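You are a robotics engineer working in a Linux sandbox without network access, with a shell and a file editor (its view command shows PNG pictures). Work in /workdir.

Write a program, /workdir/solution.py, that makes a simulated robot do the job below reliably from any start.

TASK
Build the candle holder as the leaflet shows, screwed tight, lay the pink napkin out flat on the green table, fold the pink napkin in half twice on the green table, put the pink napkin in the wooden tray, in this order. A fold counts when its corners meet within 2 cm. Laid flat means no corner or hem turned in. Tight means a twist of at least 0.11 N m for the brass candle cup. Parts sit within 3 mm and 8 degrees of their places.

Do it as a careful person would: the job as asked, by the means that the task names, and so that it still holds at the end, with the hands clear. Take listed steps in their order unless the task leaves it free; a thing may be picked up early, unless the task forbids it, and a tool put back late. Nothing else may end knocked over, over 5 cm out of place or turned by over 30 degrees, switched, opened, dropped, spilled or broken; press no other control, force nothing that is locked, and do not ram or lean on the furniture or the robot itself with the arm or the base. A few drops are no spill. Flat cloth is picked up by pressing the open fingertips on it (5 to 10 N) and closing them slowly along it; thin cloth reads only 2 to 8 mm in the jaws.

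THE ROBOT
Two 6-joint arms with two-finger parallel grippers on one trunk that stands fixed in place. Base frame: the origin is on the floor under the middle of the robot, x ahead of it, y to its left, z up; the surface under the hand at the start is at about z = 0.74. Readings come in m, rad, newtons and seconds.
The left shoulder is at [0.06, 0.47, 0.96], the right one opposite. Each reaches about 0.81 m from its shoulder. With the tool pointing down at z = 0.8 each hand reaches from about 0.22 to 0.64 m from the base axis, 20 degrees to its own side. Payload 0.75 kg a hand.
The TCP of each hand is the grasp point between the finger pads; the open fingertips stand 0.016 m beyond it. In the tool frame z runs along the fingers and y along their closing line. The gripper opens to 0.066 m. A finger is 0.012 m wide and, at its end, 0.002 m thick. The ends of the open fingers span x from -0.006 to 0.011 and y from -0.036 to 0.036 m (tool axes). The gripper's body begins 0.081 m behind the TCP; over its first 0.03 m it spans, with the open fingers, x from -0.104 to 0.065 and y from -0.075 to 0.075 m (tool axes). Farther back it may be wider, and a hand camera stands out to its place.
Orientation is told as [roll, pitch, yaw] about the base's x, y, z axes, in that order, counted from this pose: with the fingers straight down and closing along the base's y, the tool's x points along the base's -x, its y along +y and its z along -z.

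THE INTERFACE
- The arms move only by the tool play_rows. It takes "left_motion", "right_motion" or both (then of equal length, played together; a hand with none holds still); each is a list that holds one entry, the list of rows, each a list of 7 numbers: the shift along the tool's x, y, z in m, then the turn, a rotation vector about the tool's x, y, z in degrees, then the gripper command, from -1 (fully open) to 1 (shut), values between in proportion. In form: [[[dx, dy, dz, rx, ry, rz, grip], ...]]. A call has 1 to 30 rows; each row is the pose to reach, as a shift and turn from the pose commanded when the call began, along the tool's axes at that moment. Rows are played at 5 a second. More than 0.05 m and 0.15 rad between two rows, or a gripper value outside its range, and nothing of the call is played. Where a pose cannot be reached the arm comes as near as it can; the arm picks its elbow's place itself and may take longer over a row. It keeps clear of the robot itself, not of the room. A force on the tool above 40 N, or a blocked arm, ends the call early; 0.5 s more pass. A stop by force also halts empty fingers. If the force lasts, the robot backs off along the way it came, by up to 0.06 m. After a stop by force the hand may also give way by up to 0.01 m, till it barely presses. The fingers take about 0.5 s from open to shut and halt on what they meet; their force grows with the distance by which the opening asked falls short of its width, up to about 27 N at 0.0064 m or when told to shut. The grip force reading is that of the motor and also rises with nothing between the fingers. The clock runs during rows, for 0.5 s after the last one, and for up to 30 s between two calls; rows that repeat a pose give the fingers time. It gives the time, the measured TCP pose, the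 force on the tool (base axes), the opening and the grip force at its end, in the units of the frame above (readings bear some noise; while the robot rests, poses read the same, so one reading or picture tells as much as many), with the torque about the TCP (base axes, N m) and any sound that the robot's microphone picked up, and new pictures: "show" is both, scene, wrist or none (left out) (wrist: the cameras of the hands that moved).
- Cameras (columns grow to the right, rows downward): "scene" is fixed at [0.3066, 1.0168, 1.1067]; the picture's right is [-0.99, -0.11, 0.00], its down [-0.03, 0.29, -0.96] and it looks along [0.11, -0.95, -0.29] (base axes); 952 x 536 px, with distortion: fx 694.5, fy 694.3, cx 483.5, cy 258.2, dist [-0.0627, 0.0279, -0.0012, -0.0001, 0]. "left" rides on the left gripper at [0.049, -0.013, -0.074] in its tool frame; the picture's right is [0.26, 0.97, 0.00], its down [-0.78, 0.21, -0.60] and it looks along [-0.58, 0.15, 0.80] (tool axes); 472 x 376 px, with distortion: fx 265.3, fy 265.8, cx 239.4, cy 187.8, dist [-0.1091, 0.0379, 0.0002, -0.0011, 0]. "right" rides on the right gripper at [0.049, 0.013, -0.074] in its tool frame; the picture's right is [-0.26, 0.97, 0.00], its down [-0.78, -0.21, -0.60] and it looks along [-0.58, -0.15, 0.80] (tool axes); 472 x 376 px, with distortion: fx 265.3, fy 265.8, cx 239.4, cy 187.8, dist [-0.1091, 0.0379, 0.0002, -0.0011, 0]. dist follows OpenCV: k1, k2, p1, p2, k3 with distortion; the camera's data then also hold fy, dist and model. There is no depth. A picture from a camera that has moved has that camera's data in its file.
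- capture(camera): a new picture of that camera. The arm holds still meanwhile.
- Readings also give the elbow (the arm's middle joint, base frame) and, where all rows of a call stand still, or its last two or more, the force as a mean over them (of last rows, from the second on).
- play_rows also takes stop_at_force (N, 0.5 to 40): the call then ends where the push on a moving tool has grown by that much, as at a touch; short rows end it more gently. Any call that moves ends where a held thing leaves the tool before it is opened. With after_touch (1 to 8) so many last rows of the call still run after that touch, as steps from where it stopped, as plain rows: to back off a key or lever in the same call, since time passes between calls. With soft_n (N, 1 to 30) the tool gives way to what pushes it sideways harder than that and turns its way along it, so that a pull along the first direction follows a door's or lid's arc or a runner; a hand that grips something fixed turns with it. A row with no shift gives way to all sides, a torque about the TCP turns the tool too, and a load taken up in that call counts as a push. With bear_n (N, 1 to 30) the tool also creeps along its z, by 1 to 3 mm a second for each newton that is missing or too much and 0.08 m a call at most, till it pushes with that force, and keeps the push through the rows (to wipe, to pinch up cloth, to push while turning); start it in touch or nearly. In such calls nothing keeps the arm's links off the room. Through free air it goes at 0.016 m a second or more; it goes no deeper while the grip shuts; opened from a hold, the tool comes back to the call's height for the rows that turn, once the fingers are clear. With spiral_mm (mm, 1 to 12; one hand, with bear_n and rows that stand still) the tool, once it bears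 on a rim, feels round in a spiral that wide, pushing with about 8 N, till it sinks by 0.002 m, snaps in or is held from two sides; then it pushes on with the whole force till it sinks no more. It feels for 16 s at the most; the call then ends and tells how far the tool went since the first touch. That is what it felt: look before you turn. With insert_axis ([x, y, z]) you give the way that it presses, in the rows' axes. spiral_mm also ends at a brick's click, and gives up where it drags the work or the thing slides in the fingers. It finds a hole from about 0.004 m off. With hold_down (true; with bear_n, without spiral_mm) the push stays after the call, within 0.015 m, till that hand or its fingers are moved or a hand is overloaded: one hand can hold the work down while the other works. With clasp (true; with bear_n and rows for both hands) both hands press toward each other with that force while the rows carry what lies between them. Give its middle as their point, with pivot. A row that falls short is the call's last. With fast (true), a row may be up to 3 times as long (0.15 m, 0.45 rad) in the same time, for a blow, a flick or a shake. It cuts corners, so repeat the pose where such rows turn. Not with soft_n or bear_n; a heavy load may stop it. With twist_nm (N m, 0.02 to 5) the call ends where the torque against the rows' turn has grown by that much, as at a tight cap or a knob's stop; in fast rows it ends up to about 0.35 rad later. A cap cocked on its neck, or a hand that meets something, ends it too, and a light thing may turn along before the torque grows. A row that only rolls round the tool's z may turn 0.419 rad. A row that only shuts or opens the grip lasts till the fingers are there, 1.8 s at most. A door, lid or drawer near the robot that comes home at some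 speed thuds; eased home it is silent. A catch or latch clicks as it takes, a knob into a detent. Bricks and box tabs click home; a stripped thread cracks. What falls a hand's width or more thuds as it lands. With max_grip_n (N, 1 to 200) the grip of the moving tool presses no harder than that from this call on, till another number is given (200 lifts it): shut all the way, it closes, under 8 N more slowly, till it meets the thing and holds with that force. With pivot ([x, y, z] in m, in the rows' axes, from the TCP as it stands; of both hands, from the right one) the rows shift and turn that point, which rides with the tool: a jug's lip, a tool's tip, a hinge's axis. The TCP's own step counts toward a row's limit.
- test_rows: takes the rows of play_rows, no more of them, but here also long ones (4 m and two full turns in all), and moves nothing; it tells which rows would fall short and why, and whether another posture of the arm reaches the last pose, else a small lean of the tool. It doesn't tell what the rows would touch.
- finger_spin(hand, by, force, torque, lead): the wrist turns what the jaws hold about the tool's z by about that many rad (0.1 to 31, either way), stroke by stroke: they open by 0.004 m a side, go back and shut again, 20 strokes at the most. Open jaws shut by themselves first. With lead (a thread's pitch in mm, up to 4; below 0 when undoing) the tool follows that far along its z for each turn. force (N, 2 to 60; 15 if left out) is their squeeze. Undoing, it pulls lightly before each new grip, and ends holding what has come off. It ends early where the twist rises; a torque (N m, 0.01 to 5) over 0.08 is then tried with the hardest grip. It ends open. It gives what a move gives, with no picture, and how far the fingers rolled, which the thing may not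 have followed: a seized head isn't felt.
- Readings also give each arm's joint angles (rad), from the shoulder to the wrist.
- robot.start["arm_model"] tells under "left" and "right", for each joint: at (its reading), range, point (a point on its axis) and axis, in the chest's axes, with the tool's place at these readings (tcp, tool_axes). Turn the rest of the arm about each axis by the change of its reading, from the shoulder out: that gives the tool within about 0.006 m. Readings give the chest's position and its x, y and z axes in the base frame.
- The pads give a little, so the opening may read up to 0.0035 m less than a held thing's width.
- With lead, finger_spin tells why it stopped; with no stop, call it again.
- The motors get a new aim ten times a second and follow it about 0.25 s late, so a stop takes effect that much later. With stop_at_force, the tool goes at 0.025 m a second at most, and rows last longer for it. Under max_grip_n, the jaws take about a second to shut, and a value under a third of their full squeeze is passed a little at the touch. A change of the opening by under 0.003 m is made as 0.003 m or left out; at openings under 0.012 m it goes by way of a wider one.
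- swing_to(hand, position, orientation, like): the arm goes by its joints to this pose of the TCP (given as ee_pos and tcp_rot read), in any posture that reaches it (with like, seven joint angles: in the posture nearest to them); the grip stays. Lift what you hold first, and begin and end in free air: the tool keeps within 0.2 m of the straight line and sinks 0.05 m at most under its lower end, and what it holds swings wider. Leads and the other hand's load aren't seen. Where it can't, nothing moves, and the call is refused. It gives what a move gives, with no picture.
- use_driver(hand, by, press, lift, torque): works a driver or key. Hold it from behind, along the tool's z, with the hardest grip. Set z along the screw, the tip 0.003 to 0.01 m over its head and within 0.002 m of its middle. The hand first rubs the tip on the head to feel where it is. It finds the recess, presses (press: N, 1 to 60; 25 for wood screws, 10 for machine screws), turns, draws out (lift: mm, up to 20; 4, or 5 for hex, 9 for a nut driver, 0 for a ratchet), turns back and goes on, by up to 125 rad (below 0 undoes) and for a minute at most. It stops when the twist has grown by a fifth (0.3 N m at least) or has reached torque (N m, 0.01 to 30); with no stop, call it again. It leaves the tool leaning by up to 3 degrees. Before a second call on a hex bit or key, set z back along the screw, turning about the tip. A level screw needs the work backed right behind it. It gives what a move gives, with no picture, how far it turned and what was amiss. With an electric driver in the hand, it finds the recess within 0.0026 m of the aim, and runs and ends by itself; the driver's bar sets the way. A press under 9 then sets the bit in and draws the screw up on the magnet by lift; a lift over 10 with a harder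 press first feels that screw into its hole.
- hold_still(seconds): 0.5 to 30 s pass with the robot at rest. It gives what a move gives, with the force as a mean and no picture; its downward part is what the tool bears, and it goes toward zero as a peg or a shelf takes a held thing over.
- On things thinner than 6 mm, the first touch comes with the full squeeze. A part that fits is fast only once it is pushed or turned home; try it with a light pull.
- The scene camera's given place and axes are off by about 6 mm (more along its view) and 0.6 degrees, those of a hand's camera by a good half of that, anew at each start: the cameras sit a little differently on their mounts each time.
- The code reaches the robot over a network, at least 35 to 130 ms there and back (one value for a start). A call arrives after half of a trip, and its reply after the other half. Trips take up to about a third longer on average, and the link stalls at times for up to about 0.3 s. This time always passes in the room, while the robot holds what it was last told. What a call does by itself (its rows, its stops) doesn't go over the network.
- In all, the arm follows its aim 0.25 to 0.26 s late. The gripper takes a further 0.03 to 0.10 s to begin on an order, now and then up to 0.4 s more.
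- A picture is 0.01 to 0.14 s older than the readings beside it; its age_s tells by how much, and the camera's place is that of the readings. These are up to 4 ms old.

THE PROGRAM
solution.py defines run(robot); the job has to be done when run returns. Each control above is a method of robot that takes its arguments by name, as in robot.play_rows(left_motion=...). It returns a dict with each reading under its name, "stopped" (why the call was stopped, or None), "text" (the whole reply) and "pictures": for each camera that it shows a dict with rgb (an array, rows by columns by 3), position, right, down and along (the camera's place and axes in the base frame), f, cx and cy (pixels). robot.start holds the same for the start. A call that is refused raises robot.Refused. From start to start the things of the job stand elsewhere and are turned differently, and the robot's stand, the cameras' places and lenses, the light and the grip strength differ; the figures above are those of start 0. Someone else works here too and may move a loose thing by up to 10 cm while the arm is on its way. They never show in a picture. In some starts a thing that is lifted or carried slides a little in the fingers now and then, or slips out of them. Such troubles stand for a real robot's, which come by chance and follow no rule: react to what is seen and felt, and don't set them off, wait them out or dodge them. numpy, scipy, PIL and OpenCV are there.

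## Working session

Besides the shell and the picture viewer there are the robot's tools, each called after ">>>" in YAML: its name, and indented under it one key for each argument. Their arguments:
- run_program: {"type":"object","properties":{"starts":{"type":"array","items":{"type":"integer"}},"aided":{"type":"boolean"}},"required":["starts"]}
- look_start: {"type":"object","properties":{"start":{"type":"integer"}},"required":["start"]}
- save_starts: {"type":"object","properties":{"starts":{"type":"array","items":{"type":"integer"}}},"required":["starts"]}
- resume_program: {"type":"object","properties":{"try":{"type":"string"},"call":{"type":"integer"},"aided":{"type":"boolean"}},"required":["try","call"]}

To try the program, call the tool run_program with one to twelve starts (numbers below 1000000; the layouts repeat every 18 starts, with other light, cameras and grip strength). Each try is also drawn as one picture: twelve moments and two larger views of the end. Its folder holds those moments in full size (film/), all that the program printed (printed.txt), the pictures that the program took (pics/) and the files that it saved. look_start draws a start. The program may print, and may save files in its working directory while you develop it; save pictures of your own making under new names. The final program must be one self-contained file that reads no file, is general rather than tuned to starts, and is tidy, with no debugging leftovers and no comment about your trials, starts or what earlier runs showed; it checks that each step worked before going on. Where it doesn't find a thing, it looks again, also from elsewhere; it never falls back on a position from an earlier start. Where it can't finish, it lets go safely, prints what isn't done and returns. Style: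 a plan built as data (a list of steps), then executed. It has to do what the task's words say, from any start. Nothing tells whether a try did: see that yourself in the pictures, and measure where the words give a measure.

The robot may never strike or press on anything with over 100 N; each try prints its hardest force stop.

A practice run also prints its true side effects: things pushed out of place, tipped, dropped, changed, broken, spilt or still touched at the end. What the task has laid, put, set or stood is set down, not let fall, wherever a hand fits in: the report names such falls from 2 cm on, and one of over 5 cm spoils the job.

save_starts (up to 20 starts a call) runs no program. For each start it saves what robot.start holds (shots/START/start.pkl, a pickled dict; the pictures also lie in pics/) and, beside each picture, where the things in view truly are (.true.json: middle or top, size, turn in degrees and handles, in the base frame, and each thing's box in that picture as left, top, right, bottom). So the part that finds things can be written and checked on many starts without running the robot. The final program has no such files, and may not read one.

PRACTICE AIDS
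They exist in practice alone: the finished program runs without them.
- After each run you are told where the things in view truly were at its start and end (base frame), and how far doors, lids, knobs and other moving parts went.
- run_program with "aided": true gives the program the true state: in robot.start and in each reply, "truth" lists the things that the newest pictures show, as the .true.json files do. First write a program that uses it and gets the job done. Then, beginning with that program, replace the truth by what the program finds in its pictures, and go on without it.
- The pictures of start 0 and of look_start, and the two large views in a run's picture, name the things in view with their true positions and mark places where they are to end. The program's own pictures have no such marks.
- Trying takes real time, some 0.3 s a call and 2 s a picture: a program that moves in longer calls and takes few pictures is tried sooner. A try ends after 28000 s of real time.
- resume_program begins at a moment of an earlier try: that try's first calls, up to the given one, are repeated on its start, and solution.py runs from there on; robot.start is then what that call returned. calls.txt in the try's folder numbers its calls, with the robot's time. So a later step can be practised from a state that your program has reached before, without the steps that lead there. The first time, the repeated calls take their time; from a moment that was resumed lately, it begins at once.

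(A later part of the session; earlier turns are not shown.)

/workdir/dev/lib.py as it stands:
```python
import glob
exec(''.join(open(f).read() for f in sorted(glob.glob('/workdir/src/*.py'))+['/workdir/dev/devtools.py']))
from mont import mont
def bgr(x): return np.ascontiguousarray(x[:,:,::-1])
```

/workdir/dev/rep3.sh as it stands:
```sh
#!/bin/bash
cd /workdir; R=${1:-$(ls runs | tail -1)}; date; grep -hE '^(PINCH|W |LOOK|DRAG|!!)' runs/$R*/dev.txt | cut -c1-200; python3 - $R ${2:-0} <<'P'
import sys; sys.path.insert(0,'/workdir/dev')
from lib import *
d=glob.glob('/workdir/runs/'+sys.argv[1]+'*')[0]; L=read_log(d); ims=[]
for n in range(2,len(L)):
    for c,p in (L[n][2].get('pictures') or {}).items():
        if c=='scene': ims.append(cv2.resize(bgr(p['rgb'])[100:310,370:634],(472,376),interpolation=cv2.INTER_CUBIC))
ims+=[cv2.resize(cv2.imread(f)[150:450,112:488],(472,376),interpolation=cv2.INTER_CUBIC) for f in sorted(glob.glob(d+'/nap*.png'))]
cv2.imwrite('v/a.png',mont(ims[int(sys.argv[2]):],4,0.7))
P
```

```bash
cd /workdir; dev/rep3.sh 031 | tail -30; cat dev/cl.py
```

```text
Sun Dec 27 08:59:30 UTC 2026
W [0.0981 0.0875 0.1128 0.1192] [0.4596 0.4699 0.4565 0.4495]
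W [0.0981 0.0875 0.1128 0.1192] [0.4596 0.4699 0.4565 0.4495] [0.748 0.741 0.741 0.741] [(np.float64(0.13315048686683664), np.float64(0.7394), np.float64(15.0)), (np.float64(-0.07647379208292243), np.
W [0.0981 0.0875 0.1128 0.1192] [0.4596 0.4699 0.4565 0.4495] [0.748 0.741 0.741 0.741] [(np.float64(0.12319906958132108), np.float64(0.7403), np.float64(10.2)), (np.float64(-0.07560252359300287), np.
W [0.0981 0.0875 0.1128 0.1192] [0.4596 0.4699 0.4565 0.4495] [0.748 0.741 0.741 0.741] [(np.float64(0.11766919844442969), np.float64(0.7403), np.float64(15.7)), (np.float64(-0.07574030768666405), np.
LOOK end 16 0.254 0.27 0.759 [[0.47, -0.031, 0.748], [0.476, -0.042, 0.741], [0.47, -0.015, 0.741], [0.462, -0.008, 0.741]] [0.8, 0.35, 0.3, 0.25]
W [0.0974 0.0885 0.1128 0.1174] [0.4608 0.4696 0.4565 0.4469] [0.748 0.741 0.741 0.741]
SKIP_CAL=True
def look(body,centre,tag=''):
    body.travel({a:(at((max(centre[0]-0.16,0.22),centre[1]+0.24*a.side),0.28),attitude(-1.2*a.side,-0.15)) for a in body.arms},grip=-1)
    views=[body.view(a) for a in body.arms]
    n=Napkin(views,centre); t=body.robot.truth['pink napkin']
    cv2.imwrite(f'nap{body.robot.n:03d}.png',draw_napkin(n,t)); say('LOOK',tag,body.robot.n,round(n.area/SIDE**2,3),t['lies_open'],t['top_z'],t['own_corners'],[round(float(c.score),2) for c in n.corners[:4]])
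    return n
def tips(tip,rot): return tip-TIP*rot[:,2]+0.003*rot[:,0]*-1, rot
def flat_pose(arm,xy,yaw,h=0.001):
    for lean in (0,0.1,-0.1,0.2,-0.2,0.3,-0.3,0.4,-0.4,0.5,-0.5,0.6,-0.6,0.7,0.8):
        p=tips(at(xy,h),attitude(yaw,lean))
        if arm.reaches(*p) and arm.reaches(*raised(p,0.04)): return p
    say('!!! unreachable',arm.name,xy,yaw)
def pinch(body,ps,gap,force=7,step=0.005):
    body.move({a:[raised(p,0.06),raised(p,0.02)] for a,p in ps.items()},grip=grip_for(gap))
    body.move({a:[raised(p,0.006)] for a,p in ps.items()},speed=0.04)
    body.follow({a:[raised(p,0.003),p,p,p,p] for a,p in ps.items()},press=[0,0,force/2,force,force])
    f={a:a.force[2] for a in ps}; t0={a:a.tip for a in ps}
    body.still(ps,[grip_for(x) for x in np.r_[np.arange(gap-step,0.012,-step),0,0]])
    for a,p in ps.items(): aim=p[0]+TIP*p[1][:,2]; say('PINCH',a.name,'F',f[a],a.force[2],'w',a.width,'off',t0[a]-aim,a.tip-aim)
def lift(body,arms,h,**kw): body.move({a:[raised(a.pose,h)] for a in arms},**kw)
def drag(body,ps,shift,force=4,grip=1):
    body.move({a:[raised(p,0.06),raised(p,0.02)] for a,p in ps.items()},grip=grip)
    body.move({a:[raised(p,0.006)] for a,p in ps.items()},speed=0.04)
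    body.follow({a:[raised(p,0.003),p,p,p] for a,p in ps.items()},press=[0,0,force/2,force])
    t0={a:a.tip for a in ps}
    body.move({a:[(p[0]+np.r_[shift[a],0],p[1])] for a,p in ps.items()},speed=0.04,press=force)
    for a,p in ps.items(): say('DRAG',a.name,a.force,a.tip-t0[a],shift[a])
    lift(body,ps,0.06,speed=0.1)
def path(*ps): return {arm:[p[arm] for p in ps] for arm in ps[0]}
def setup(robot):
    robot=Recorder(robot); body=Body(robot); dev_cal(robot,body); body.view()
    t=[t for t in pickle.load(open(f'/workdir/dev/tables.pkl','rb'))][int(dev_key(robot))%18]
    return robot,body,t[0]-0.33,t[1]
def near_corner(n,xy): return min(n.corners,key=lambda c:norm(c.xy-np.array(xy)[:2]))
def tilt(rot,angle,axis=(0,1,0)): return turn(-np.array(axis,float)*angle)@rot
def corner_pinch(arm,c,gap,inset=0.015):
    yaw=heading(c.inward)+math.pi/2
    yaw=yaw if abs(wrap(yaw-arm.bearing(c.xy)))<math.pi/2 else yaw+math.pi
    return flat_pose(arm,c.xy+c.inward*(inset+gap/2),yaw)
def two_corners(body,n,far=True):
    t=body.robot.truth['pink napkin']['own_corners']; t=sorted(t); t=t[2:] if far else t[:2]
    return [near_corner(n,c) for c in sorted(t,key=lambda c:-c[1])]
def spread(body,ps,way,gap=0.05,more=0.025,force=4):
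    """ps: upright poses on the table"""
    body.move({a:[p] for a,p in ps.items()},speed=0.05); body.follow({a:[p,p] for a,p in ps.items()},press=[force/2,force])
    w=np.r_[np.arange(0.014,gap,0.009),gap]; sh=np.r_[w/2+0.004,gap/2+more/2,gap/2+more]; w=np.r_[w,gap,gap]
    t0={a:a.tip for a in ps}
    body.follow({a:[(p[0]+np.r_[way,0]*s,p[1]) for s in sh] for a,p in ps.items()},grip=[grip_for(x) for x in w],press=force)
    for a in ps: say('DRAG spread',a.name,a.force,a.tip-t0[a],a.width)
    lift(body,ps,0.07,speed=0.1)
def quad(n):
    """four best spread corners of the outline"""
    box=cv2.boxPoints(cv2.minAreaRect(n.rim.astype(np.float32)))
    c=np.array([n.rim[np.linalg.norm(n.rim-b,axis=1).argmin()] for b in box]); c=c[np.argsort(c[:,0])]
    near,far=c[:2][np.argsort(-c[:2,1])],c[2:][np.argsort(-c[2:,1])]
    return near[0],near[1],far[0],far[1]
def drag_pose(arm,xy,shift,yaw):
    far=xy+shift if shift[0]>0 else xy
    return tips(at(xy,0.001),arm.reaching(at(far+[0.01,0]),attitude(yaw))[1])
def pair(body,centre,angle,sep,h,tl=0.0,inward=0.0,free=True,flip=False):
    """angle: heading of the normal (0: hands side by side, left at +y); tl: tips tilted along the normal"""
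    n=toward(angle); s=across(n); out={}
    for a in body.arms:
        rot=tilt(attitude(heading(s*a.side),-inward) if flip else attitude(heading(-s*a.side),inward),tl,np.r_[s,0]); tip=at(np.array(centre)+s*a.side*sep/2,h)
        p=a.reaching(tip,rot) if free else (tip-TIP*rot[:,2],rot)
        if p is None or not a.reaches(*p): say('!!! pair',a.name,tip); p=(tip-TIP*rot[:,2],rot)
        out[a]=(p[0]-0.003*p[1][:,0],p[1])
    return out
def rect(n):
    (cx,cy),(w,h),ang=cv2.minAreaRect(n.rim.astype(np.float32)*1000); u=toward(math.radians(ang))
    if w<h: w,h,u=h,w,across(u)
    return np.array([cx,cy])/1000,u,w/1000,h/1000
def corners(body): body.view(); t=body.robot.truth['pink napkin']; return t['own_corners']
def hem(body,n,far):
    a,b=two_corners(body,n,far); t=body.robot.truth['pink napkin']['own_corners']
    if not os.path.exists('.link'):
        x=0.54 if far else 0.27; return np.array([x,-0.035]),np.array([0,1.0]),0.32
    tt=sorted(t); tt=tt[2:] if far else tt[:2]; tt=[np.array(c[:2]) for c in sorted(tt,key=lambda c:-c[1])]
    pa,pb=[c.xy if norm(c.xy-q)<0.012 else q for c,q in zip((a,b),tt)]
    return (pa+pb)/2,unit(pa-pb),norm(pa-pb)
def along(body,mid,s,span,h,slack=0.0):
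    """both hands on a line along s, closing along it"""
    return {a:Station(at(mid+s*a.side*span/2,h),heading(s),0,slack) for a in body.arms}
def planned(st):
    cost,ps=plan_hands(st)
    if ps is None:
        for k,s in enumerate(st): say('!!! station',k,[(a.name,s[a].tip,[len(s[a].choices(a,f,())[0]) for f in (1,-1)]) for a in s])
        raise Failed('no plan')
    return ps
def approach(body,ps,wide=0.03):
    body.travel({a:(p[0]+[0,wide*a.side,0.09],p[1]) for a,p in ps.items()})
def stretch(body,tipsLR,pull,force=4):
    st=[{a:Station(at(tipsLR[a]+pull[a]*k,0.001),math.pi/2,0,0.3) for a in body.arms} for k in (0,1)]
    ps=planned(st); approach(body,ps[0])
    body.move({a:[raised(p,0.02)] for a,p in ps[0].items()},grip=1)
    body.move({a:[raised(p,0.006)] for a,p in ps[0].items()},speed=0.04)
    body.follow({a:[raised(p,0.003),p,p,p] for a,p in ps[0].items()},press=[0,0,force/2,force])
    t0={a:a.tip for a in body.arms}
    body.move(legs(ps[1:]),speed=0.05,press=force)
    for a in body.arms: say('DRAG',a.name,a.force,a.tip-t0[a],pull[a])
    lift(body,body.arms,0.06,speed=0.1)
def true_quad(body):
    t=[np.array(c[:2]) for c in sorted(body.robot.truth['pink napkin']['own_corners'])]
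    return sorted(t[:2],key=lambda c:-c[1])+sorted(t[2:],key=lambda c:-c[1])
def pull(body,froms,tos,force=2):
    st=[{a:Station(at(p[a],0.001),math.pi/2,0,0.3) for a in body.arms} for p in (froms,tos)]
    ps=planned(st); approach(body,ps[0])
    body.move({a:[raised(p,0.02)] for a,p in ps[0].items()},grip=1)
    body.move({a:[raised(p,0.006)] for a,p in ps[0].items()},speed=0.04)
    body.follow({a:[raised(p,0.002),p,p] for a,p in ps[0].items()},press=[0,force/2,force])
    for k in range(3):
        body.move(legs(ps[1:]),speed=0.06,press=force)
        miss=[ps[1][a][0]-a.pos for a in body.arms]; say('DRAG',k,miss,[round(a.force[2]) for a in body.arms])
        if max(norm(m[:2]) for m in miss)<0.004: break
    lift(body,body.arms,0.06,speed=0.1)
def square_up(body,centre,k,angle=0):
    nl,nr,fl,fr=true_quad(body); L,R=body.arms; x=toward(angle)*0.16; y=across(x)
    (a,ta),(b,tb)=((fl,centre+x+y),(nr,centre-x-y)) if k==0 else ((nl,centre-x+y),(fr,centre+x-y))
    d=unit(a-b); e=unit(ta-tb)
    pull(body,{L:a-d*0.016,R:b+d*0.016},{L:ta-e*0.014,R:tb+e*0.014})
def fold(body,c,a0,sep,e,a1,tl,slack):
    A=lambda *a:abreast(body,*a); nn=toward(a1)
    st=[A(c,a0,sep,0.001),A(c,a0,sep,0.18,0,0.9),A(e+nn*0.14,a1,sep,0.175,0,0.9),A(e+nn*0.08,a1,sep,0.125,tl/2,0.9),A(e,a1,sep,0.015,tl,slack)]
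    ps=planned(st)
    approach(body,ps[0],0.08)
    pinch(body,ps[0],0.045)
    body.move(legs(ps[1:-3]),speed=0.12,grip=1,rest=3); say("W",body.left.width,body.right.width,corners(body))
    body.move(legs(ps[3:]),speed=0.12)
    body.still(body.arms,[0.4,0]); body.move({a:[(a.pos+np.r_[-nn*0.015,0.07],a.rot)] for a in body.arms},speed=0.1)
    body.travel({a:(a.pos+[0,0.08*a.side,0.04],a.rot) for a in body.arms})
def variant():
    f='/workdir/dev/variant.txt'; k=int(open(f).read())
    if os.path.exists('.link'): open(f,'w').write(str(k+1))
    return k
def pinch2(body,ps,gap,force,end,rise=0.0,step=0.005):
    body.move({a:[raised(p,0.02)] for a,p in ps.items()},grip=grip_for(gap))
    body.move({a:[raised(p,0.006)] for a,p in ps.items()},speed=0.04)
    body.follow({a:[raised(p,0.003),p,p,p] for a,p in ps.items()},press=[0,0,force/2,force])
    f={a:a.force[2] for a in ps}; t0={a:a.tip for a in ps}
    w=np.r_[np.arange(gap-step,0.012,-step),0,0]; s=np.linspace(0,1,len(w))
    body.follow({a:[raised(p,rise*k) for k in s] for a,p in ps.items()},grip=[grip_for(x) for x in w],press=force+(end-force)*s)
    for a,p in ps.items(): aim=p[0]+TIP*p[1][:,2]; say('PINCH',a.name,'F',f[a],a.force[2],'w',a.width,'off',t0[a]-aim,a.tip-aim)
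def pinch3(body,ps,gap=0.066,force=9,step=0.005):
    body.move({a:[raised(p,0.02)] for a,p in ps.items()},grip=grip_for(gap))
    body.move({a:[raised(p,0.006)] for a,p in ps.items()},speed=0.04)
    w=np.r_[gap,gap,gap,gap,np.arange(gap-step,0.012,-step),0]; n=len(w)
    body.follow({a:[raised(p,0.003)]+[p]*(n-1) for a,p in ps.items()},grip=[grip_for(x) for x in w],press=[0,0,force/2]+[force]*(n-3))
    w0={a:a.width for a in ps}
    body.follow({a:[p,p,p,raised(p,0.002)] for a,p in ps.items()},grip=1,press=[force/2,force/4,0,0])
    for a,p in ps.items(): aim=p[0]+TIP*p[1][:,2]; say('PINCH',a.name,'w',w0[a],a.width,'off',a.tip-aim)
def fold3(body,c,a0,sep,e,a1,tl,slack,gap=0.066,force=10,run=0.13,tail=0.08):
    A=lambda *a:abreast(body,*a); nn=toward(a1); hang=0.16-gap/2+0.002
    st=[A(c,a0,sep,0.001),A(c,a0,sep,hang+0.04,0,0.9),A(e+nn*(run+tail),a1,sep,hang+0.03,0,0.9),A(e+nn*(run+tail-0.01),a1,sep,hang+0.012,0,0.9),A(e+nn*tail,a1,sep,hang-0.035,tl/2,0.9),A(e,a1,sep,0.012,tl,slack)]
    ps=planned(st)
    approach(body,ps[0],0.08)
    pinch3(body,ps[0],gap,force)
    body.move(legs(ps[1:-3]),speed=0.12,grip=1,rest=3); say("W",body.left.width,body.right.width,corners(body))
    body.move(legs(ps[-3:-1]),speed=0.12); say('W',corners(body),[a.width for a in body.arms])
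    body.move(legs(ps[-1:]),speed=0.12); say('W',corners(body),[a.width for a in body.arms])
    body.still(body.arms,[0.4,0],max_grip_n=200); body.move({a:[(a.pos+np.r_[-nn*0.015,0.07],a.rot)] for a in body.arms},speed=0.1)
    body.travel({a:(a.pos+[0,0.08*a.side,0.04],a.rot) for a in body.arms})
def pinch3(body,ps,gap=0.066,force=10,step=0.005,watch=True):
    ps=dict(ps)
    body.move({a:[raised(p,0.02)] for a,p in ps.items()},grip=grip_for(gap))
    body.move({a:[raised(p,0.007)] for a,p in ps.items()},speed=0.04)
    body.follow({a:[raised(p,0.003),p,p,p] for a,p in ps.items()},press=[0,0,force/2,force])
    for k in range(4):
        off={}
        for a,p in ps.items():
            ax=unit(np.cross(p[1][:,1],UP)); T=a.torque@ax; say('PINCH level',a.name,round(T,2),round(math.degrees(math.asin(a.rot[2,1])),2),a.force)
            if abs(T)>0.2:
                sw=turn(ax*np.clip(T,-0.45,0.45)*0.015); tip=p[0]+TIP*p[1][:,2]; ps[a]=off[a]=(tip+sw@(p[0]-tip),sw@p[1])
        if not off or k==3: break
        body.follow({a:[p] for a,p in off.items()},press=force)
    if watch: say('W before',corners(body))
    body.still(ps,[grip_for(x) for x in np.r_[np.arange(gap-step,0.012,-step),0]])
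    w0={a:a.width for a in ps}
    if watch: say('W closed',corners(body))
    body.follow({a:[p,p,p,raised(p,0.002)] for a,p in ps.items()},grip=1,press=[force/2,force/4,0,0])
    for a,p in ps.items(): aim=p[0]+TIP*p[1][:,2]; say('PINCH',a.name,'w',w0[a],a.width,'off',a.tip-aim)
    if watch:
        say('W relief',corners(body)); body.move({a:[raised(p,0.02)] for a,p in ps.items()},speed=0.05); say('W up',corners(body),[a.width for a in ps])
        for a in ps: body.view(a)
def pinch3(body,ps,gap=0.066,force=10,step=0.005,watch=True,stop=0.026,rise=0.007,soft=200):
    ps=dict(ps)
    body.move({a:[raised(p,0.02)] for a,p in ps.items()},grip=grip_for(gap))
    body.move({a:[raised(p,0.007)] for a,p in ps.items()},speed=0.04)
    body.follow({a:[raised(p,0.003),p,p,p] for a,p in ps.items()},press=[0,0,force/2,force])
    for k in range(2):
        off={}
        for a,p in ps.items():
            ax=unit(np.cross(p[1][:,1],UP)); T=a.torque@ax; say('PINCH level',a.name,round(T,2),round(math.degrees(math.asin(a.rot[2,1])),2),a.force)
            if abs(T)>0.35:
                sw=turn(ax*np.clip(T,-0.45,0.45)*0.008); tip=p[0]+TIP*p[1][:,2]; ps[a]=off[a]=(tip+sw@(p[0]-tip),sw@p[1])
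        if not off or k==1: break
        body.follow({a:[p] for a,p in off.items()},press=force)
    if body.still(ps,[grip_for(x) for x in np.r_[np.arange(gap-step,stop+0.002,-step),stop]]):
        body.follow({a:[p,p] for a,p in ps.items()},grip=grip_for(stop),press=force/2)
    w0={a:a.width for a in ps}
    if watch: say('W closed',corners(body))
    body.follow({a:[p,raised(p,rise/2),raised(p,rise),raised(p,rise)] for a,p in ps.items()},press=[force/3,0,0,0])
    if watch: say('W risen',corners(body),[round(a.tip[2]-TABLE_Z,4) for a in ps])
    body.still(ps,[1,1],max_grip_n=soft)
    for a,p in ps.items(): aim=p[0]+TIP*p[1][:,2]; say('PINCH',a.name,'w',w0[a],a.width,'off',a.tip-aim)
    if watch:
        say('W shut',corners(body)); body.move({a:[raised(p,rise+0.02)] for a,p in ps.items()},speed=0.05); say('W up',corners(body),[a.width for a in ps])
def fold3(body,c,a0,sep,e,a1,tl,slack,gap=0.066,force=10,run=0.13,tail=0.08,hang=0.145,**kw):
    A=lambda *a:abreast(body,*a); nn=toward(a1)
    st=[A(c,a0,sep,0.001),A(c,a0,sep,hang+0.03,0,0.9),A((c+e+nn*(run+tail))/2,(a0+a1)/2,sep,hang+0.03,0,0.9),A(e+nn*(run+tail),a1,sep,hang+0.025,0,0.9),A(e+nn*(run+tail-0.01),a1,sep,hang+0.01,0,0.9),A(e+nn*tail,a1,sep,hang-0.04,tl/2,0.9),A(e,a1,sep,0.012,tl,slack)]
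    ps=planned(st); say('W tilt',[round(math.asin(-p[1][:2,2]@nn),2) for p in ps[-1].values()])
    approach(body,ps[0],0.08)
    pinch3(body,ps[0],gap,force,**kw)
    body.move(legs(ps[1:-3]),speed=0.12,grip=1,rest=3); say("W",body.left.width,body.right.width,corners(body))
    body.move(legs(ps[-3:-1]),speed=0.12); say('W',corners(body),[a.width for a in body.arms])
    body.move(legs(ps[-1:]),speed=0.12); say('W',corners(body),[a.width for a in body.arms])
    body.still(body.arms,[0.4,0],max_grip_n=200); body.move({a:[(a.pos+np.r_[-nn*0.015,0.07],a.rot)] for a in body.arms},speed=0.1)
    body.travel({a:(a.pos+[0,0.08*a.side,0.04],a.rot) for a in body.arms})
def planned(st,obstacles=()):
    cost,ps=plan_hands(st,obstacles)
    if ps is None:
        arms=list(st[0])
        for flips in itertools.product((1,-1),repeat=len(arms)):
            picks=[cheapest_apart([s[a].choices(a,f,obstacles) for a,f in zip(arms,flips)]) for s in st]
            say('!!! flips',flips,[[round(a.wrist(*p)[5],1) for a,p in zip(arms,k[1])] if k else None for k in picks])
        raise Failed('no plan')
    return ps
```

```bash
cd /workdir; cat src/10_geometry.py src/20_robot.py src/25_planning.py
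```

```text
import itertools
import math

import cv2
import numpy as np

TABLE_Z = 0.74          # height of the table top
TIP = 0.016             # the fingertips stand this far beyond the TCP
OPENING = 0.066         # widest gap of the fingers
DOWN = np.diag([-1.0, 1.0, -1.0])
UP = np.array([0.0, 0.0, 1.0])


class Failed(Exception):
    """A step could not be done."""


# --------------------------------------------------------------------------------------------
# Geometry
# --------------------------------------------------------------------------------------------

def norm(v):
    return float(np.linalg.norm(v))


def unit(v):
    return np.asarray(v, float) / np.maximum(np.linalg.norm(v, axis=-1, keepdims=True), 1e-12)


def dot(a, b):
    return (a * b).sum(-1)


def turn(vector):
    """Rotation matrix of a rotation vector."""
    return cv2.Rodrigues(np.array(vector, float))[0]


def turn_of(matrix):
    """Rotation vector of a rotation matrix."""
    skew = np.array([matrix[2, 1] - matrix[1, 2], matrix[0, 2] - matrix[2, 0], matrix[1, 0] - matrix[0, 1]]) / 2
    cosine = (np.trace(matrix) - 1) / 2
    if cosine < -0.99:
        return cv2.Rodrigues(np.array(matrix))[0].ravel()
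    return unit(skew) * math.atan2(norm(skew), cosine)


def wrap(angle):
    return (angle + math.pi) % (2 * math.pi) - math.pi


def heading(v):
    return math.atan2(v[1], v[0])


def toward(angle):
    return np.array([math.cos(angle), math.sin(angle)])


def across(v):
    """The plane vector turned a quarter turn to the left."""
    return np.array([-v[1], v[0]])


def at(xy, height=0.0):
    """The point at this height over the table."""
    return np.array([xy[0], xy[1], TABLE_Z + height])


def attitude(yaw, lean=0.0):
    """Tool orientation: fingers down, closing across the heading yaw, their tips leaning out along it."""
    return turn(UP * yaw) @ turn([0, -lean, 0]) @ DOWN


def yaw_of(rot):
    return heading(rot[:2, 1]) - math.pi / 2


def between(a, b, share):
    """The pose a share of the way from pose a to pose b."""
    return a[0] + share * (b[0] - a[0]), turn(share * turn_of(b[1] @ a[1].T)) @ a[1]


class Box:
    """A box, or an array of like boxes: the middle, the axes as columns, and the half sizes along them."""

    def __init__(self, middle, axes, half):
        self.middle, self.axes, self.half = np.array(middle, float), np.array(axes, float), np.array(half, float)

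    def gap(self, other):
        """The widest slab that fits between the two boxes; below zero where they overlap."""
        own, others = np.broadcast_arrays(self.axes, other.axes)
        a, b = np.swapaxes(own, -1, -2), np.swapaxes(others, -1, -2)
        mixed = np.cross(a[..., None, :], b[..., None, :, :]).reshape(*a.shape[:-2], 9, 3)
        normals = np.concatenate([a, b, mixed], -2)
        lengths = np.linalg.norm(normals, axis=-1)
        gaps = (np.abs(normals @ (other.middle - self.middle)[..., None])[..., 0]
                - np.abs(normals @ own) @ self.half - np.abs(normals @ others) @ other.half)
        return np.where(lengths > 1e-3, gaps / np.maximum(lengths, 1e-3), -1).max(-1)


def hand_box(pose):
    """The gripper's body and wrist, with the TCP at this pose or these poses."""
    return Box(pose[0] + pose[1] @ [-0.0195, 0, -0.135], pose[1], [0.0845, 0.075, 0.06])


STAND = Box((-0.1, 0, 0.81), np.eye(3), (0.28, 0.7, 0.03))     # the slab that carries the arms


def raised(pose, height):
    return pose[0] + UP * height, pose[1]


def tipped(tip, rot):
    """The pose that puts the middle of the fingertips at tip."""
    return tip - rot @ [0.003, 0, TIP], rot


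# --------------------------------------------------------------------------------------------
# Arms and cameras
# --------------------------------------------------------------------------------------------

class Arm:
    """One arm: its kinematics, the errors of its readings, and its last state."""

    JOINTS = [0, 1, 3, 4, 5, 6]
    UPPER_ARM = 0.306
    FOREARM = 0.3
    HAND = 0.2          # from the wrist to the TCP
    REACH = 0.588       # from the shoulder to the wrist, a little short of a stretched elbow
    SAG = np.array([0, 0.04, 0.023, 0.035, 0.05, 0])                    # rad a joint gives per metre of the hand's lever
    GIVE = np.array([0.007, 0.0038, 0.0029, 0.012, 0.012, 0])           # rad a joint gives per N m
    STICK = np.array([0.0032, 0.0090, 0.0068, 0.001, 0.001, 0.004])     # rad a joint trails its command, for friction

    def __init__(self, name, start):
        model = start["arm_model"][name]
        self.name = name
        self.side = 1 if name == "left" else -1
        self.base = np.array(start["chest position"])
        self.axes = np.array([unit(model["axis"][j]) for j in self.JOINTS])
        self.points = np.array(model["point"])[self.JOINTS]
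        self.zero = np.array(model["at"])[self.JOINTS]
        self.limits = np.array(model["range"])[self.JOINTS]
        self.tcp = np.array(model["tcp"])
        left, _, right = np.linalg.svd(np.array(model["tool_axes"]).T)
        self.tool = left @ right
        self.shoulder = self.base + self.points[1]
        self.offsets = np.zeros(6)      # true joint angles less their readings
        self.shift = np.zeros(3)        # what the whole arm stands off its told place
        self.mount = np.zeros(6)        # the camera's shift on its mount and its turn about the fingertips
        self.table = np.zeros(3)        # the table's colour in the camera
        self.lead = np.zeros(6)         # how far each joint's command is ahead of it
        self.load = np.zeros(6)         # and how much farther, to press the tool down
        self.aim = np.zeros(6)          # the joint angles that the last row was meant to reach
        self.read(start)
        self.grip = grip_for(self.width)
        self.resync()

    def chain(self, q):
        """Joint axes, points on them, and the tool's position and orientation at these angles."""
        rot, pos, axes, points = np.eye(3), self.base, [], []
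        for axis, point, angle in zip(self.axes, self.points, q - self.zero):
            axes.append(rot @ axis)
            points.append(rot @ point + pos)
            rot = rot @ turn(axis * angle)
            pos = points[-1] - rot @ point
        return np.array(axes), np.array(points), rot @ self.tcp + pos, rot @ self.tool

    def solve(self, pos, rot, q):
        """Joint angles near q that put the tool at this pose, or as near to it as they get."""
        for _ in range(40):
            axes, points, now_pos, now_rot = self.chain(q)
            miss = np.r_[pos - now_pos, turn_of(rot @ now_rot.T)]
            if np.abs(miss).max() < 2e-6:
                break
            jacobian = np.c_[np.cross(axes, now_pos - points), axes].T
            step = np.linalg.solve(jacobian.T @ jacobian + 1e-5 * np.eye(6), jacobian.T @ miss)
            q = q + step * min(1.0, 0.3 / max(np.abs(step).max(), 1e-9))
            q[2] = max(q[2], self.limits[2, 0] + 0.1)
        return q

    def read(self, reply):
        roll, pitch, yaw = reply[self.name + "_tcp_rot"]
        rot = turn([0, 0, yaw]) @ turn([0, pitch, 0]) @ turn([roll, 0, 0]) @ DOWN
        self.reading = (np.array(reply[self.name + "_ee_pos"]), rot)
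        self.q = self.solve(*self.reading, np.array(reply[self.name + "_joint angles"])[self.JOINTS])
        self.width = reply[self.name + "_width"]
        self.force = np.array(reply.get(self.name + "_mean force", reply[self.name + "_force"]))
        self.torque = np.array(reply[self.name + "_torque"])

    def sag(self, q):
        axes, points, tcp, tool = self.chain(q)
        return self.SAG * np.cross(axes, tcp - 0.09 * tool[:, 2] - points)[:, 2]

    def resync(self):
        """Reckon the commanded orientation, along whose axes rows are told, from the reading."""
        self.commanded = self.chain(self.q + self.sag(self.q))[3]

    @property
    def pose(self):
        """Where the tool truly is."""
        pos, rot = self.chain(self.q + self.offsets)[2:]
        return pos + self.shift, rot

    @property
    def pos(self):
        return self.pose[0]

    @property
    def rot(self):
        return self.pose[1]

    @property
    def tip(self):
        pos, rot = self.pose
        return pos + TIP * rot[:, 2]

    def forearm(self, wrist):
        """The elbow's axis and the forearm's direction, with the wrist at this place or these places."""
        line = wrist - self.shoulder - self.shift
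        far = np.linalg.norm(line, axis=-1, keepdims=True)
        hinge = unit(np.cross(UP, line))
        bend = np.arccos(np.clip((self.FOREARM ** 2 + far ** 2 - self.UPPER_ARM ** 2) / (2 * self.FOREARM * far), -1, 1))
        return hinge, (np.cos(bend) * line + np.sin(bend) * np.cross(hinge, line)) / far

    def wrist(self, pos, rot):
        """The wrist's place, the forearm's roll and the wrist's pitch and roll, for a pose or for poses."""
        closing, pointing = rot[..., 1], rot[..., 2]
        place = pos - self.HAND * pointing
        hinge, forearm = self.forearm(place)
        axis = np.cross(forearm, pointing)
        angles = [np.arctan2(dot(np.cross(hinge, axis), forearm), dot(hinge, axis)),
                  np.arctan2(np.linalg.norm(axis, axis=-1), dot(forearm, pointing)),
                  np.arctan2(dot(np.cross(axis, closing), pointing), dot(axis, closing))]
        return np.concatenate([place, np.stack(angles, -1)], -1)

    def pose_of(self, wrist):
        """The pose that belongs to a wrist's place and angles."""
        hinge, forearm = self.forearm(wrist[:3])
        axis = turn(forearm * wrist[3]) @ hinge
        pointing = turn(axis * wrist[4]) @ forearm
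        closing = turn(pointing * wrist[5]) @ axis
        return wrist[:3] + self.HAND * pointing, np.stack([np.cross(closing, pointing), closing, pointing], 1)

    def glide(self, a, b, share):
        """The pose a share of the way from a to b, with the wrist on a straight line and its joints turning evenly."""
        return self.pose_of((1 - share) * self.wrist(*a) + share * self.wrist(*b))

    def reaches(self, pos, rot):
        """Whether a pose is in reach and clear of the stand, with the wrist neither straight nor near a stop."""
        wrist = self.wrist(pos, rot)
        far = np.linalg.norm(wrist[..., :3] - self.shoulder - self.shift, axis=-1)
        clear = ((pos[..., 0] > 0.225) | (pos[..., 2] > 0.9)) & (hand_box((pos, rot)).gap(STAND) > 0)
        return (clear & (far > 0.22) & (far < self.REACH) & (np.abs(wrist[..., 3]) < 1.45)
                & (wrist[..., 4] > 0.3) & (wrist[..., 4] < 2.0) & (np.abs(wrist[..., 5]) < 2.9))

    def follows(self, *path):
        """Whether every pose along these straight legs is in reach, with no wrist roll past its stop."""
        poses = [between(a, b, share) for a, b in zip(path, path[1:]) for share in np.linspace(0, 1, 7)]
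        return (all(self.reaches(*pose) for pose in poses)
                and np.abs(np.diff([self.wrist(*pose)[5] for pose in poses])).max() < 2)

    def bearing(self, xy):
        return heading(np.asarray(xy)[:2] - self.shoulder[:2])

    def leaning(self, tip, yaw, most=0.8):
        """The most upright pose that puts the fingertips at tip with this yaw, or None."""
        for lean in np.arange(0, most + 0.001, 0.025):
            rot = attitude(yaw, lean)
            if self.reaches(tip - TIP * rot[:, 2], rot):
                return tip - TIP * rot[:, 2], rot
        return None

    def reaching(self, tip, rot, most=1.25):
        """The pose with the fingertips at tip that is tilted least from rot, outward, to be in reach; or None."""
        hinge = np.r_[-across(toward(self.bearing(tip))), 0]
        for tilt in np.arange(0, most + 0.001, 0.025):
            tilted = turn(hinge * tilt) @ rot
            if self.reaches(tip - TIP * tilted[:, 2], tilted):
                return tip - TIP * tilted[:, 2], tilted
        return None

    def rows(self, poses, grips, presses):
        """The rows that lead through these true poses with these downward forces.

        Each joint is led by what its friction holds back and by what it gives under the force. Rows count
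        from the last command, which the readings give away only while the tool presses on nothing.
        """
        q, lead, rows = self.aim if self.load.any() else self.q, self.lead, []
        start = self.chain(q + self.sag(q) + lead + self.load)[2:]
        turned_at = q + self.load
        for pose, grip, press in zip(poses, grips, presses):
            q = self.solve(pose[0] - self.shift, pose[1], q + self.offsets) - self.offsets
            axes, points, tcp, tool = self.chain(q)
            self.load = -press * self.GIVE * np.cross(axes, tcp + TIP * tool[:, 2] - points)[:, 2]
            moves = np.abs(q + self.load - turned_at) > 0.0012
            lead = np.where(moves, self.STICK * np.sign(q + self.load - turned_at), lead)
            turned_at = np.where(moves, q + self.load, turned_at)
            pos, rot = self.chain(q + self.sag(q) + lead + self.load)[2:]
            shift = self.commanded.T @ (pos - start[0])
            swing = self.commanded.T @ turn_of(rot @ start[1].T)
            rows.append([*shift, *np.degrees(swing), grip])
        self.aim, self.lead = q, lead
        return rows


def halved(rows):
    """The arms' rows, with one more put in wherever a step would be too long."""
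    table = np.array(list(rows.values()))
    steps = np.diff(table[..., :6], axis=1, prepend=0)
    long = ((np.linalg.norm(steps[..., :3], axis=2) > 0.049) | (np.linalg.norm(steps[..., 3:], axis=2) > 8.4)).any(0)
    middles = table - np.pad(steps, ((0, 0), (0, 0), (0, 1))) / 2
    return dict(zip(rows, np.insert(table, np.flatnonzero(long), middles[:, long], axis=1)))


def grip_for(width):
    """The gripper command for this gap."""
    return float(np.clip(1 - 2 * width / OPENING, -1, 1))


class View:
    """A picture with its camera. The place of a hand's camera follows that arm's calibration."""

    def __init__(self, picture, arm=None):
        self.rgb = np.ascontiguousarray(picture["rgb"])
        self.size = np.array(self.rgb.shape[1::-1])
        self.matrix = np.array([[picture["f"], 0, picture["cx"]],
                                [0, picture.get("fy", picture["f"]), picture["cy"]], [0, 0, 1.0]])
        self.dist = np.array(picture.get("dist", np.zeros(5)), float)
        left, _, right = np.linalg.svd(np.stack([picture[k] for k in ("right", "down", "along")], 1))
        self.told = (np.array(picture["position"], float), left @ right)
        self.arm = arm
        if arm:
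            self.joints = arm.chain(arm.q)
            self.width = arm.width
        self.place()

    def placed(self, offsets, mount):
        """The camera's pose, given these errors of the joints and of its mount."""
        axes, points, tcp, tool = self.joints
        tip, twist = tcp + TIP * tool[:, 2], turn(tool @ mount[3:])
        pos, rot = tip + twist @ (self.told[0] - tip) + tool @ mount[:3], twist @ self.told[1]
        for j in range(5, -1, -1):
            swing = turn(axes[j] * offsets[j])
            pos, rot = points[j] + swing @ (pos - points[j]), swing @ rot
        return pos + self.arm.shift, rot

    def place(self):
        arm = self.arm
        self.pos, self.rot = self.placed(arm.offsets, arm.mount) if arm else self.told

    def project(self, points):
        """Pixels of base-frame points; far outside the picture for what the camera cannot see."""
        local = (np.asarray(points, float) - self.pos) @ self.rot
        flat = local[..., :2] / np.maximum(local[..., 2:], 1e-6)
        x, y = flat[..., 0], flat[..., 1]
        r2 = np.minimum(x * x + y * y, 4.0)
        k1, k2, p1, p2, k3 = self.dist
        gain = 1 + r2 * (k1 + r2 * (k2 + r2 * k3))
        u = x * gain + 2 * p1 * x * y + p2 * (r2 + 2 * x * x)
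        v = y * gain + p1 * (r2 + 2 * y * y) + 2 * p2 * x * y
        pixels = np.stack([u, v], -1) * np.diag(self.matrix)[:2] + self.matrix[:2, 2]
        return np.where(r2[..., None] < 4.0, pixels, -1e4)

    def local_rays(self, pixels):
        pixels = np.asarray(pixels, float)
        flat = cv2.undistortPoints(pixels.reshape(-1, 1, 2), self.matrix, self.dist)[:, 0]
        rays = np.c_[flat, np.ones(len(flat))]
        return (rays / np.linalg.norm(rays, axis=1, keepdims=True)).reshape(*pixels.shape[:-1], 3)

    def rays(self, pixels):
        return self.local_rays(pixels) @ self.rot.T

    def ground(self, pixels, height=0.0):
        """Where the rays of these pixels meet the level at this height over the table."""
        rays = self.rays(pixels)
        return self.pos + rays * ((TABLE_Z + height - self.pos[2]) / np.minimum(rays[..., 2:], -1e-3))

    def sample(self, image, points):
        """Values of an image of this view at the pixels of a 2-D array of points."""
        pixels = self.project(points).astype(np.float32)
        return cv2.remap(image, pixels[..., 0], pixels[..., 1], cv2.INTER_LINEAR)


class Body:
    """The robot's two arms, moved in true base-frame poses."""

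    def __init__(self, robot):
        self.robot = robot
        self.left, self.right = self.arms = [Arm(name, robot.start) for name in ("left", "right")]
        self.reply = robot.start

    def take(self, reply):
        self.reply = reply
        for arm in self.arms:
            arm.read(reply)
        return reply

    def view(self, arm=None):
        """A new picture from an arm's camera, or from the scene camera."""
        name = arm.name if arm else "scene"
        return View(self.robot.capture(camera=name)["pictures"][name], arm)

    def play(self, rows, **options):
        """Play rows, given for each arm; tells why the call was stopped, or None."""
        motions = {arm.name + "_motion": [np.array(own, float).tolist()] for arm, own in rows.items()}
        stopped = self.take(self.robot.play_rows(**motions, **options))["stopped"]
        for arm, own in rows.items():
            swing = np.radians(own[-1][3:6])
            arm.grip = own[-1][6]
            arm.commanded = arm.commanded @ turn(swing)
            if stopped:
                arm.lead, arm.load = np.zeros(6), np.zeros(6)
                if norm(swing) > 0.02:
                    arm.resync()
        return stopped

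    def follow(self, poses, grip=None, press=0.0, **options):
        """Move arms together through their poses, one a row. Grip and press are numbers, or lists by row."""
        total = len(next(iter(poses.values())))
        size = math.ceil(total / math.ceil(total / 24))
        for first in range(0, total, size):
            part = slice(first, first + size)
            rows = {arm: arm.rows(own[part], np.resize(arm.grip if grip is None else grip, total)[part],
                                  np.resize(press, total)[part]) for arm, own in poses.items()}
            stopped = self.play(halved(rows), **options)
            if stopped:
                return stopped
            for arm in poses:
                if not arm.load.any():
                    arm.lead = np.clip(arm.aim + arm.lead - arm.q, -arm.STICK, arm.STICK)
        return None

    def move(self, paths, speed=0.2, rest=0, **options):
        """Move arms together along straight legs through their lists of poses, equal in number."""
        poses = {arm: [] for arm in paths}
        last = {arm: arm.pose for arm in paths}
        for leg in zip(*paths.values()):
            goal = dict(zip(paths, leg))
            count = max(max(norm(goal[arm][0] - last[arm][0]) * 5 / speed,
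                            norm(turn_of(goal[arm][1] @ last[arm][1].T)) / 0.11) for arm in paths)
            count = max(1, math.ceil(count))
            for arm in paths:
                poses[arm] += [between(last[arm], goal[arm], (k + 1) / count) for k in range(count)]
            last = goal
        return self.follow({arm: own + own[-1:] * rest for arm, own in poses.items()}, **options)

    def travel(self, goals, speed=0.25, **options):
        """Move arms through free air to their poses, however far their wrists have to turn."""
        starts = {arm: arm.pose for arm in goals}
        shares = np.linspace(0, 1, 9)
        paths = {arm: [arm.glide(starts[arm], goals[arm], share) for share in shares] for arm in goals}
        step = max(max(norm(b[0] - a[0]) * 5 / speed, norm(turn_of(b[1] @ a[1].T)) / 0.135)
                   for path in paths.values() for a, b in zip(path, path[1:]))
        count = max(1, math.ceil(8 * step))
        return self.follow({arm: [arm.glide(starts[arm], goals[arm], (k + 1) / count) for k in range(count)]
                            for arm in goals}, **options)

    def go(self, arm, *path, **options):
        return self.move({arm: path}, **options)

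    def still(self, arms, grips, **options):
        """Rows that only work the fingers."""
        return self.play({arm: [[0, 0, 0, 0, 0, 0, grip] for grip in grips] for arm in arms}, **options)

    def settle(self, goals, within=0.001, tries=4):
        """Bring arms to their poses against the friction of their joints."""
        for _ in range(tries):
            off = {arm: [pose] for arm, pose in goals.items()
                   if norm(pose[0] - arm.pos) > within or norm(turn_of(pose[1] @ arm.rot.T)) > 12 * within}
            if not off:
                return True
            self.move(off, speed=0.1)
        return False


# --------------------------------------------------------------------------------------------
# Planning how the hands hold cloth
# --------------------------------------------------------------------------------------------

LEANS = np.arange(-1.2, 1.21, 0.1)


class Station:
    """A place for the fingertips, with their closing line level along a heading or tilted toward it.

    The hand is free to lean about that line, and to tilt by up to slack more or less.
    """

    def __init__(self, tip, closing, tilt=0.0, slack=0.0):
        self.tip, self.closing, self.tilt, self.slack = np.array(tip, float), closing, tilt, slack

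    def choices(self, arm, flip, obstacles):
        """Costs, positions and orientations of the poses open to an arm, with its hand either way round."""
        tilts = np.arange(-self.slack, self.slack + 0.01, 0.15)
        tilts -= tilts[np.abs(tilts).argmin()]
        hinge = np.r_[-across(toward(self.closing)), 0]
        leaned = np.array([attitude(self.closing + flip * math.pi / 2, lean) for lean in LEANS])
        rot = (np.array([turn(hinge * (self.tilt + tilt)) for tilt in tilts])[:, None] @ leaned).reshape(-1, 3, 3)
        pos = tipped(self.tip, rot)[0]
        cost = np.add.outer(1.5 * tilts ** 2, LEANS ** 2).ravel() + 0.03 * arm.wrist(pos, rot)[:, 5] ** 2
        good = arm.reaches(pos, rot)
        for box in obstacles:
            good &= hand_box((pos, rot)).gap(box) > 0.005
        return cost[good], pos[good], rot[good]


def cheapest_apart(choices):
    """The cost and the poses of the cheapest pick, one for each arm, that keeps the hands apart; or None."""
    if min(len(own[0]) for own in choices) == 0:
        return None
    costs = choices[0][0] if len(choices) == 1 else np.add.outer(choices[0][0], choices[1][0])
    order = np.argsort(costs, None)
    for first in range(0, len(order), 300):
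        picks = np.unravel_index(order[first:first + 300], costs.shape)
        poses = [(own[1][pick], own[2][pick]) for own, pick in zip(choices, picks)]
        apart = np.flatnonzero(hand_box(poses[0]).gap(hand_box(poses[1])) > 0.02) if len(poses) == 2 else [0]
        if len(apart):
            return costs.flat[order[first + apart[0]]], [(pos[apart[0]], rot[apart[0]]) for pos, rot in poses]
    return None


def plan_hands(stations, obstacles=()):
    """Poses for a list of {arm: Station}: their cost and a list of {arm: pose}, or infinity and None."""
    arms = list(stations[0])
    choices = {(arm, flip): [own[arm].choices(arm, flip, obstacles) for own in stations] for arm in arms for flip in (1, -1)}
    best = math.inf, None
    for flips in itertools.product((1, -1), repeat=len(arms)):
        picks = list(itertools.takewhile(bool, map(cheapest_apart, zip(*[choices[key] for key in zip(arms, flips)]))))
        if len(picks) < len(stations):
            continue
        rolls = [[arm.wrist(*pose)[5] for arm, pose in zip(arms, poses)] for _, poses in picks]
        cost = np.mean([cost for cost, _ in picks])
        if np.abs(np.diff(rolls, axis=0)).max(initial=0) < 2 and cost < best[0]:
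            best = cost, [dict(zip(arms, poses)) for _, poses in picks]
    return best


def abreast(body, middle, angle, span, height, tilt=0.0, slack=0.0):
    """Stations for both hands, side by side across a heading and closing along it."""
    return {arm: Station(at(middle + across(toward(angle)) * arm.side * span / 2, height), angle, tilt, slack)
            for arm in body.arms}


def legs(poses):
    """A list of {arm: pose} as {arm: list of poses}."""
    return {arm: [own[arm] for own in poses] for arm in poses[0]}
```

View /workdir/v/a.png

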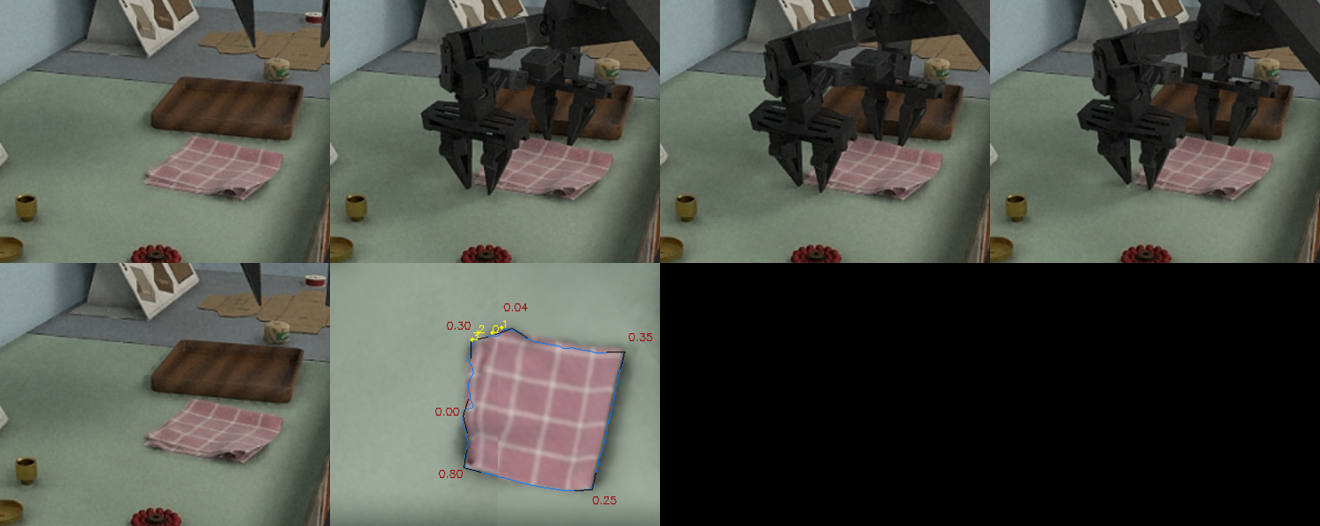

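```bash
cd /workdir; cat dev/x7.py dev/x8.py; cat dev/rep3.sh; ls runs; cat dev/mk.sh
```

```text
def pass_along(body,n,far,gap,y0,xs,xe,inset=0.008):
    mid,s,w=hem(body,n,far); out=-across(s)*(1 if far else -1); Y=np.array([0,1.0]); X=np.array([1.0,0])*(1 if far else -1)
    span=w-2*inset-gap; held=SIDE-2*inset-2*gap-0.004; end=np.array([xe,y0]); start=np.array([xs,y0])
    A=lambda *a:along(body,*a); H=0.26
    st=[A(mid-out*0.01,s,span,0.001),A(mid-out*0.02,s,held,0.06,0.45),A((mid+start)/2,Y,held,0.27,0.6),A(start,Y,held,H+0.06,0.6),
        A(start,Y,held,H+0.02,0.3),A(start+X*0.08,Y,held,H,0.3),A(start+X*0.16,Y,held,H-0.025,0.3),A((start+X*0.16+end)/2,Y,held,0.13,0.3),A(end,Y,held,0.02,0.0),A(end+X*0.003,Y,held-0.026,0.001),A(end+X*0.04,Y,held+gap+0.03,0.001)]
    ps=planned(st)
    for a in body.arms:
        ridge=ps[0][a][1].T@np.r_[-out,0]
        for k in (4,5,6):
            ln=0.31-0.032*(1+(ps[k][a][1]@ridge)[2]); ps[k][a]=raised(ps[k][a],ln-H); say('W len',a.name,k,round(ln,3))
    approach(body,ps[0]); pinch(body,ps[0],gap)
    body.move(legs(ps[1:2]),speed=0.1,grip=1); say('W',body.left.width,body.right.width)
    body.move(legs(ps[2:5]),speed=0.15,rest=4); say('W hang',corners(body))
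    body.move(legs(ps[5:7]),speed=0.12); say('W touch',corners(body))
    body.move(legs(ps[7:9]),speed=0.15); body.view(body.left); say('W',corners(body))
    body.move(legs(ps[9:10]),speed=0.05); body.follow({a:[p,p] for a,p in ps[9].items()},press=[1,2]); body.view(body.left)
    ws=np.linspace(0.014,0.05,6); t0={a:a.tip for a in body.arms}
    body.follow({a:[between(ps[9][a],ps[10][a],k/8) for k in range(1,9)] for a in body.arms},grip=[grip_for(x) for x in [*ws,0.05,0.05]],press=2); body.view(body.left)
    say('DRAG spread',[(a.tip-t0[a],a.force[2],a.tip[2]) for a in body.arms])
    lift(body,body.arms,0.07,speed=0.1)
def run(robot):
    robot,body,front,y0=setup(robot); L,R=body.arms; y0-=0.045; centre=np.array([0.45,y0])
    n=look(body,centre,'begin')
    pass_along(body,n,True,0.035,y0,0.235,0.575); n=look(body,centre,'far')
def run(robot):
    robot,body,front,y0=setup(robot); L,R=body.arms
    c,u,sep=np.array([0.40,-0.034]),unit([0.2708,0.9626]),0.128
    fold3(body,c,heading(u),sep,c-u*0.11,heading(u),0.5,0.9,hang=0.14,stop=0.018,rise=0.010,soft=2,tail=0.10)
    n=look(body,c,'fold2'); body.view()
#!/bin/bash
cd /workdir; R=${1:-$(ls runs | tail -1)}; date; grep -hE '^(PINCH|W |LOOK|DRAG|!!)' runs/$R*/dev.txt | cut -c1-200; python3 - $R ${2:-0} <<'P'
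import sys; sys.path.insert(0,'/workdir/dev')
from lib import *
d=glob.glob('/workdir/runs/'+sys.argv[1]+'*')[0]; L=read_log(d); ims=[]
for n in range(2,len(L)):
    for c,p in (L[n][2].get('pictures') or {}).items():
        if c=='scene': ims.append(cv2.resize(bgr(p['rgb'])[100:310,370:634],(472,376),interpolation=cv2.INTER_CUBIC))
ims+=[cv2.resize(cv2.imread(f)[150:450,112:488],(472,376),interpolation=cv2.INTER_CUBIC) for f in sorted(glob.glob(d+'/nap*.png'))]
cv2.imwrite('v/a.png',mont(ims[int(sys.argv[2]):],4,0.7))
P
002_start0
003_start15
003_start16
003_start2
003_start6
004_start10
004_start11
004_start13
005_start10
005_start11
005_start13
006_start1
006_start10
006_start11
006_start12
006_start13
006_start2
006_start3
006_start4
006_start6
006_start8
007_start1
007_start11
007_start13
007_start2
007_start3
007_start4
007_start6
007_start8
008_start11
009_start11
010_start11
011_start11
012_start11
013_start11
014_start11
015_start11
016_start11
017_start11
018_start11
019_start11
020_start11
021_start11
022_start11
023_start11
024_start11
025_start11
026_start11
027_start11
028_start11
029_start11
030_start11
031_start11
#!/bin/bash
cd /workdir; cat src/*.py dev/devtools.py $(for f in "$@"; do echo dev/$f; done) > solution.py; python3 -m py_compile solution.py && date
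```

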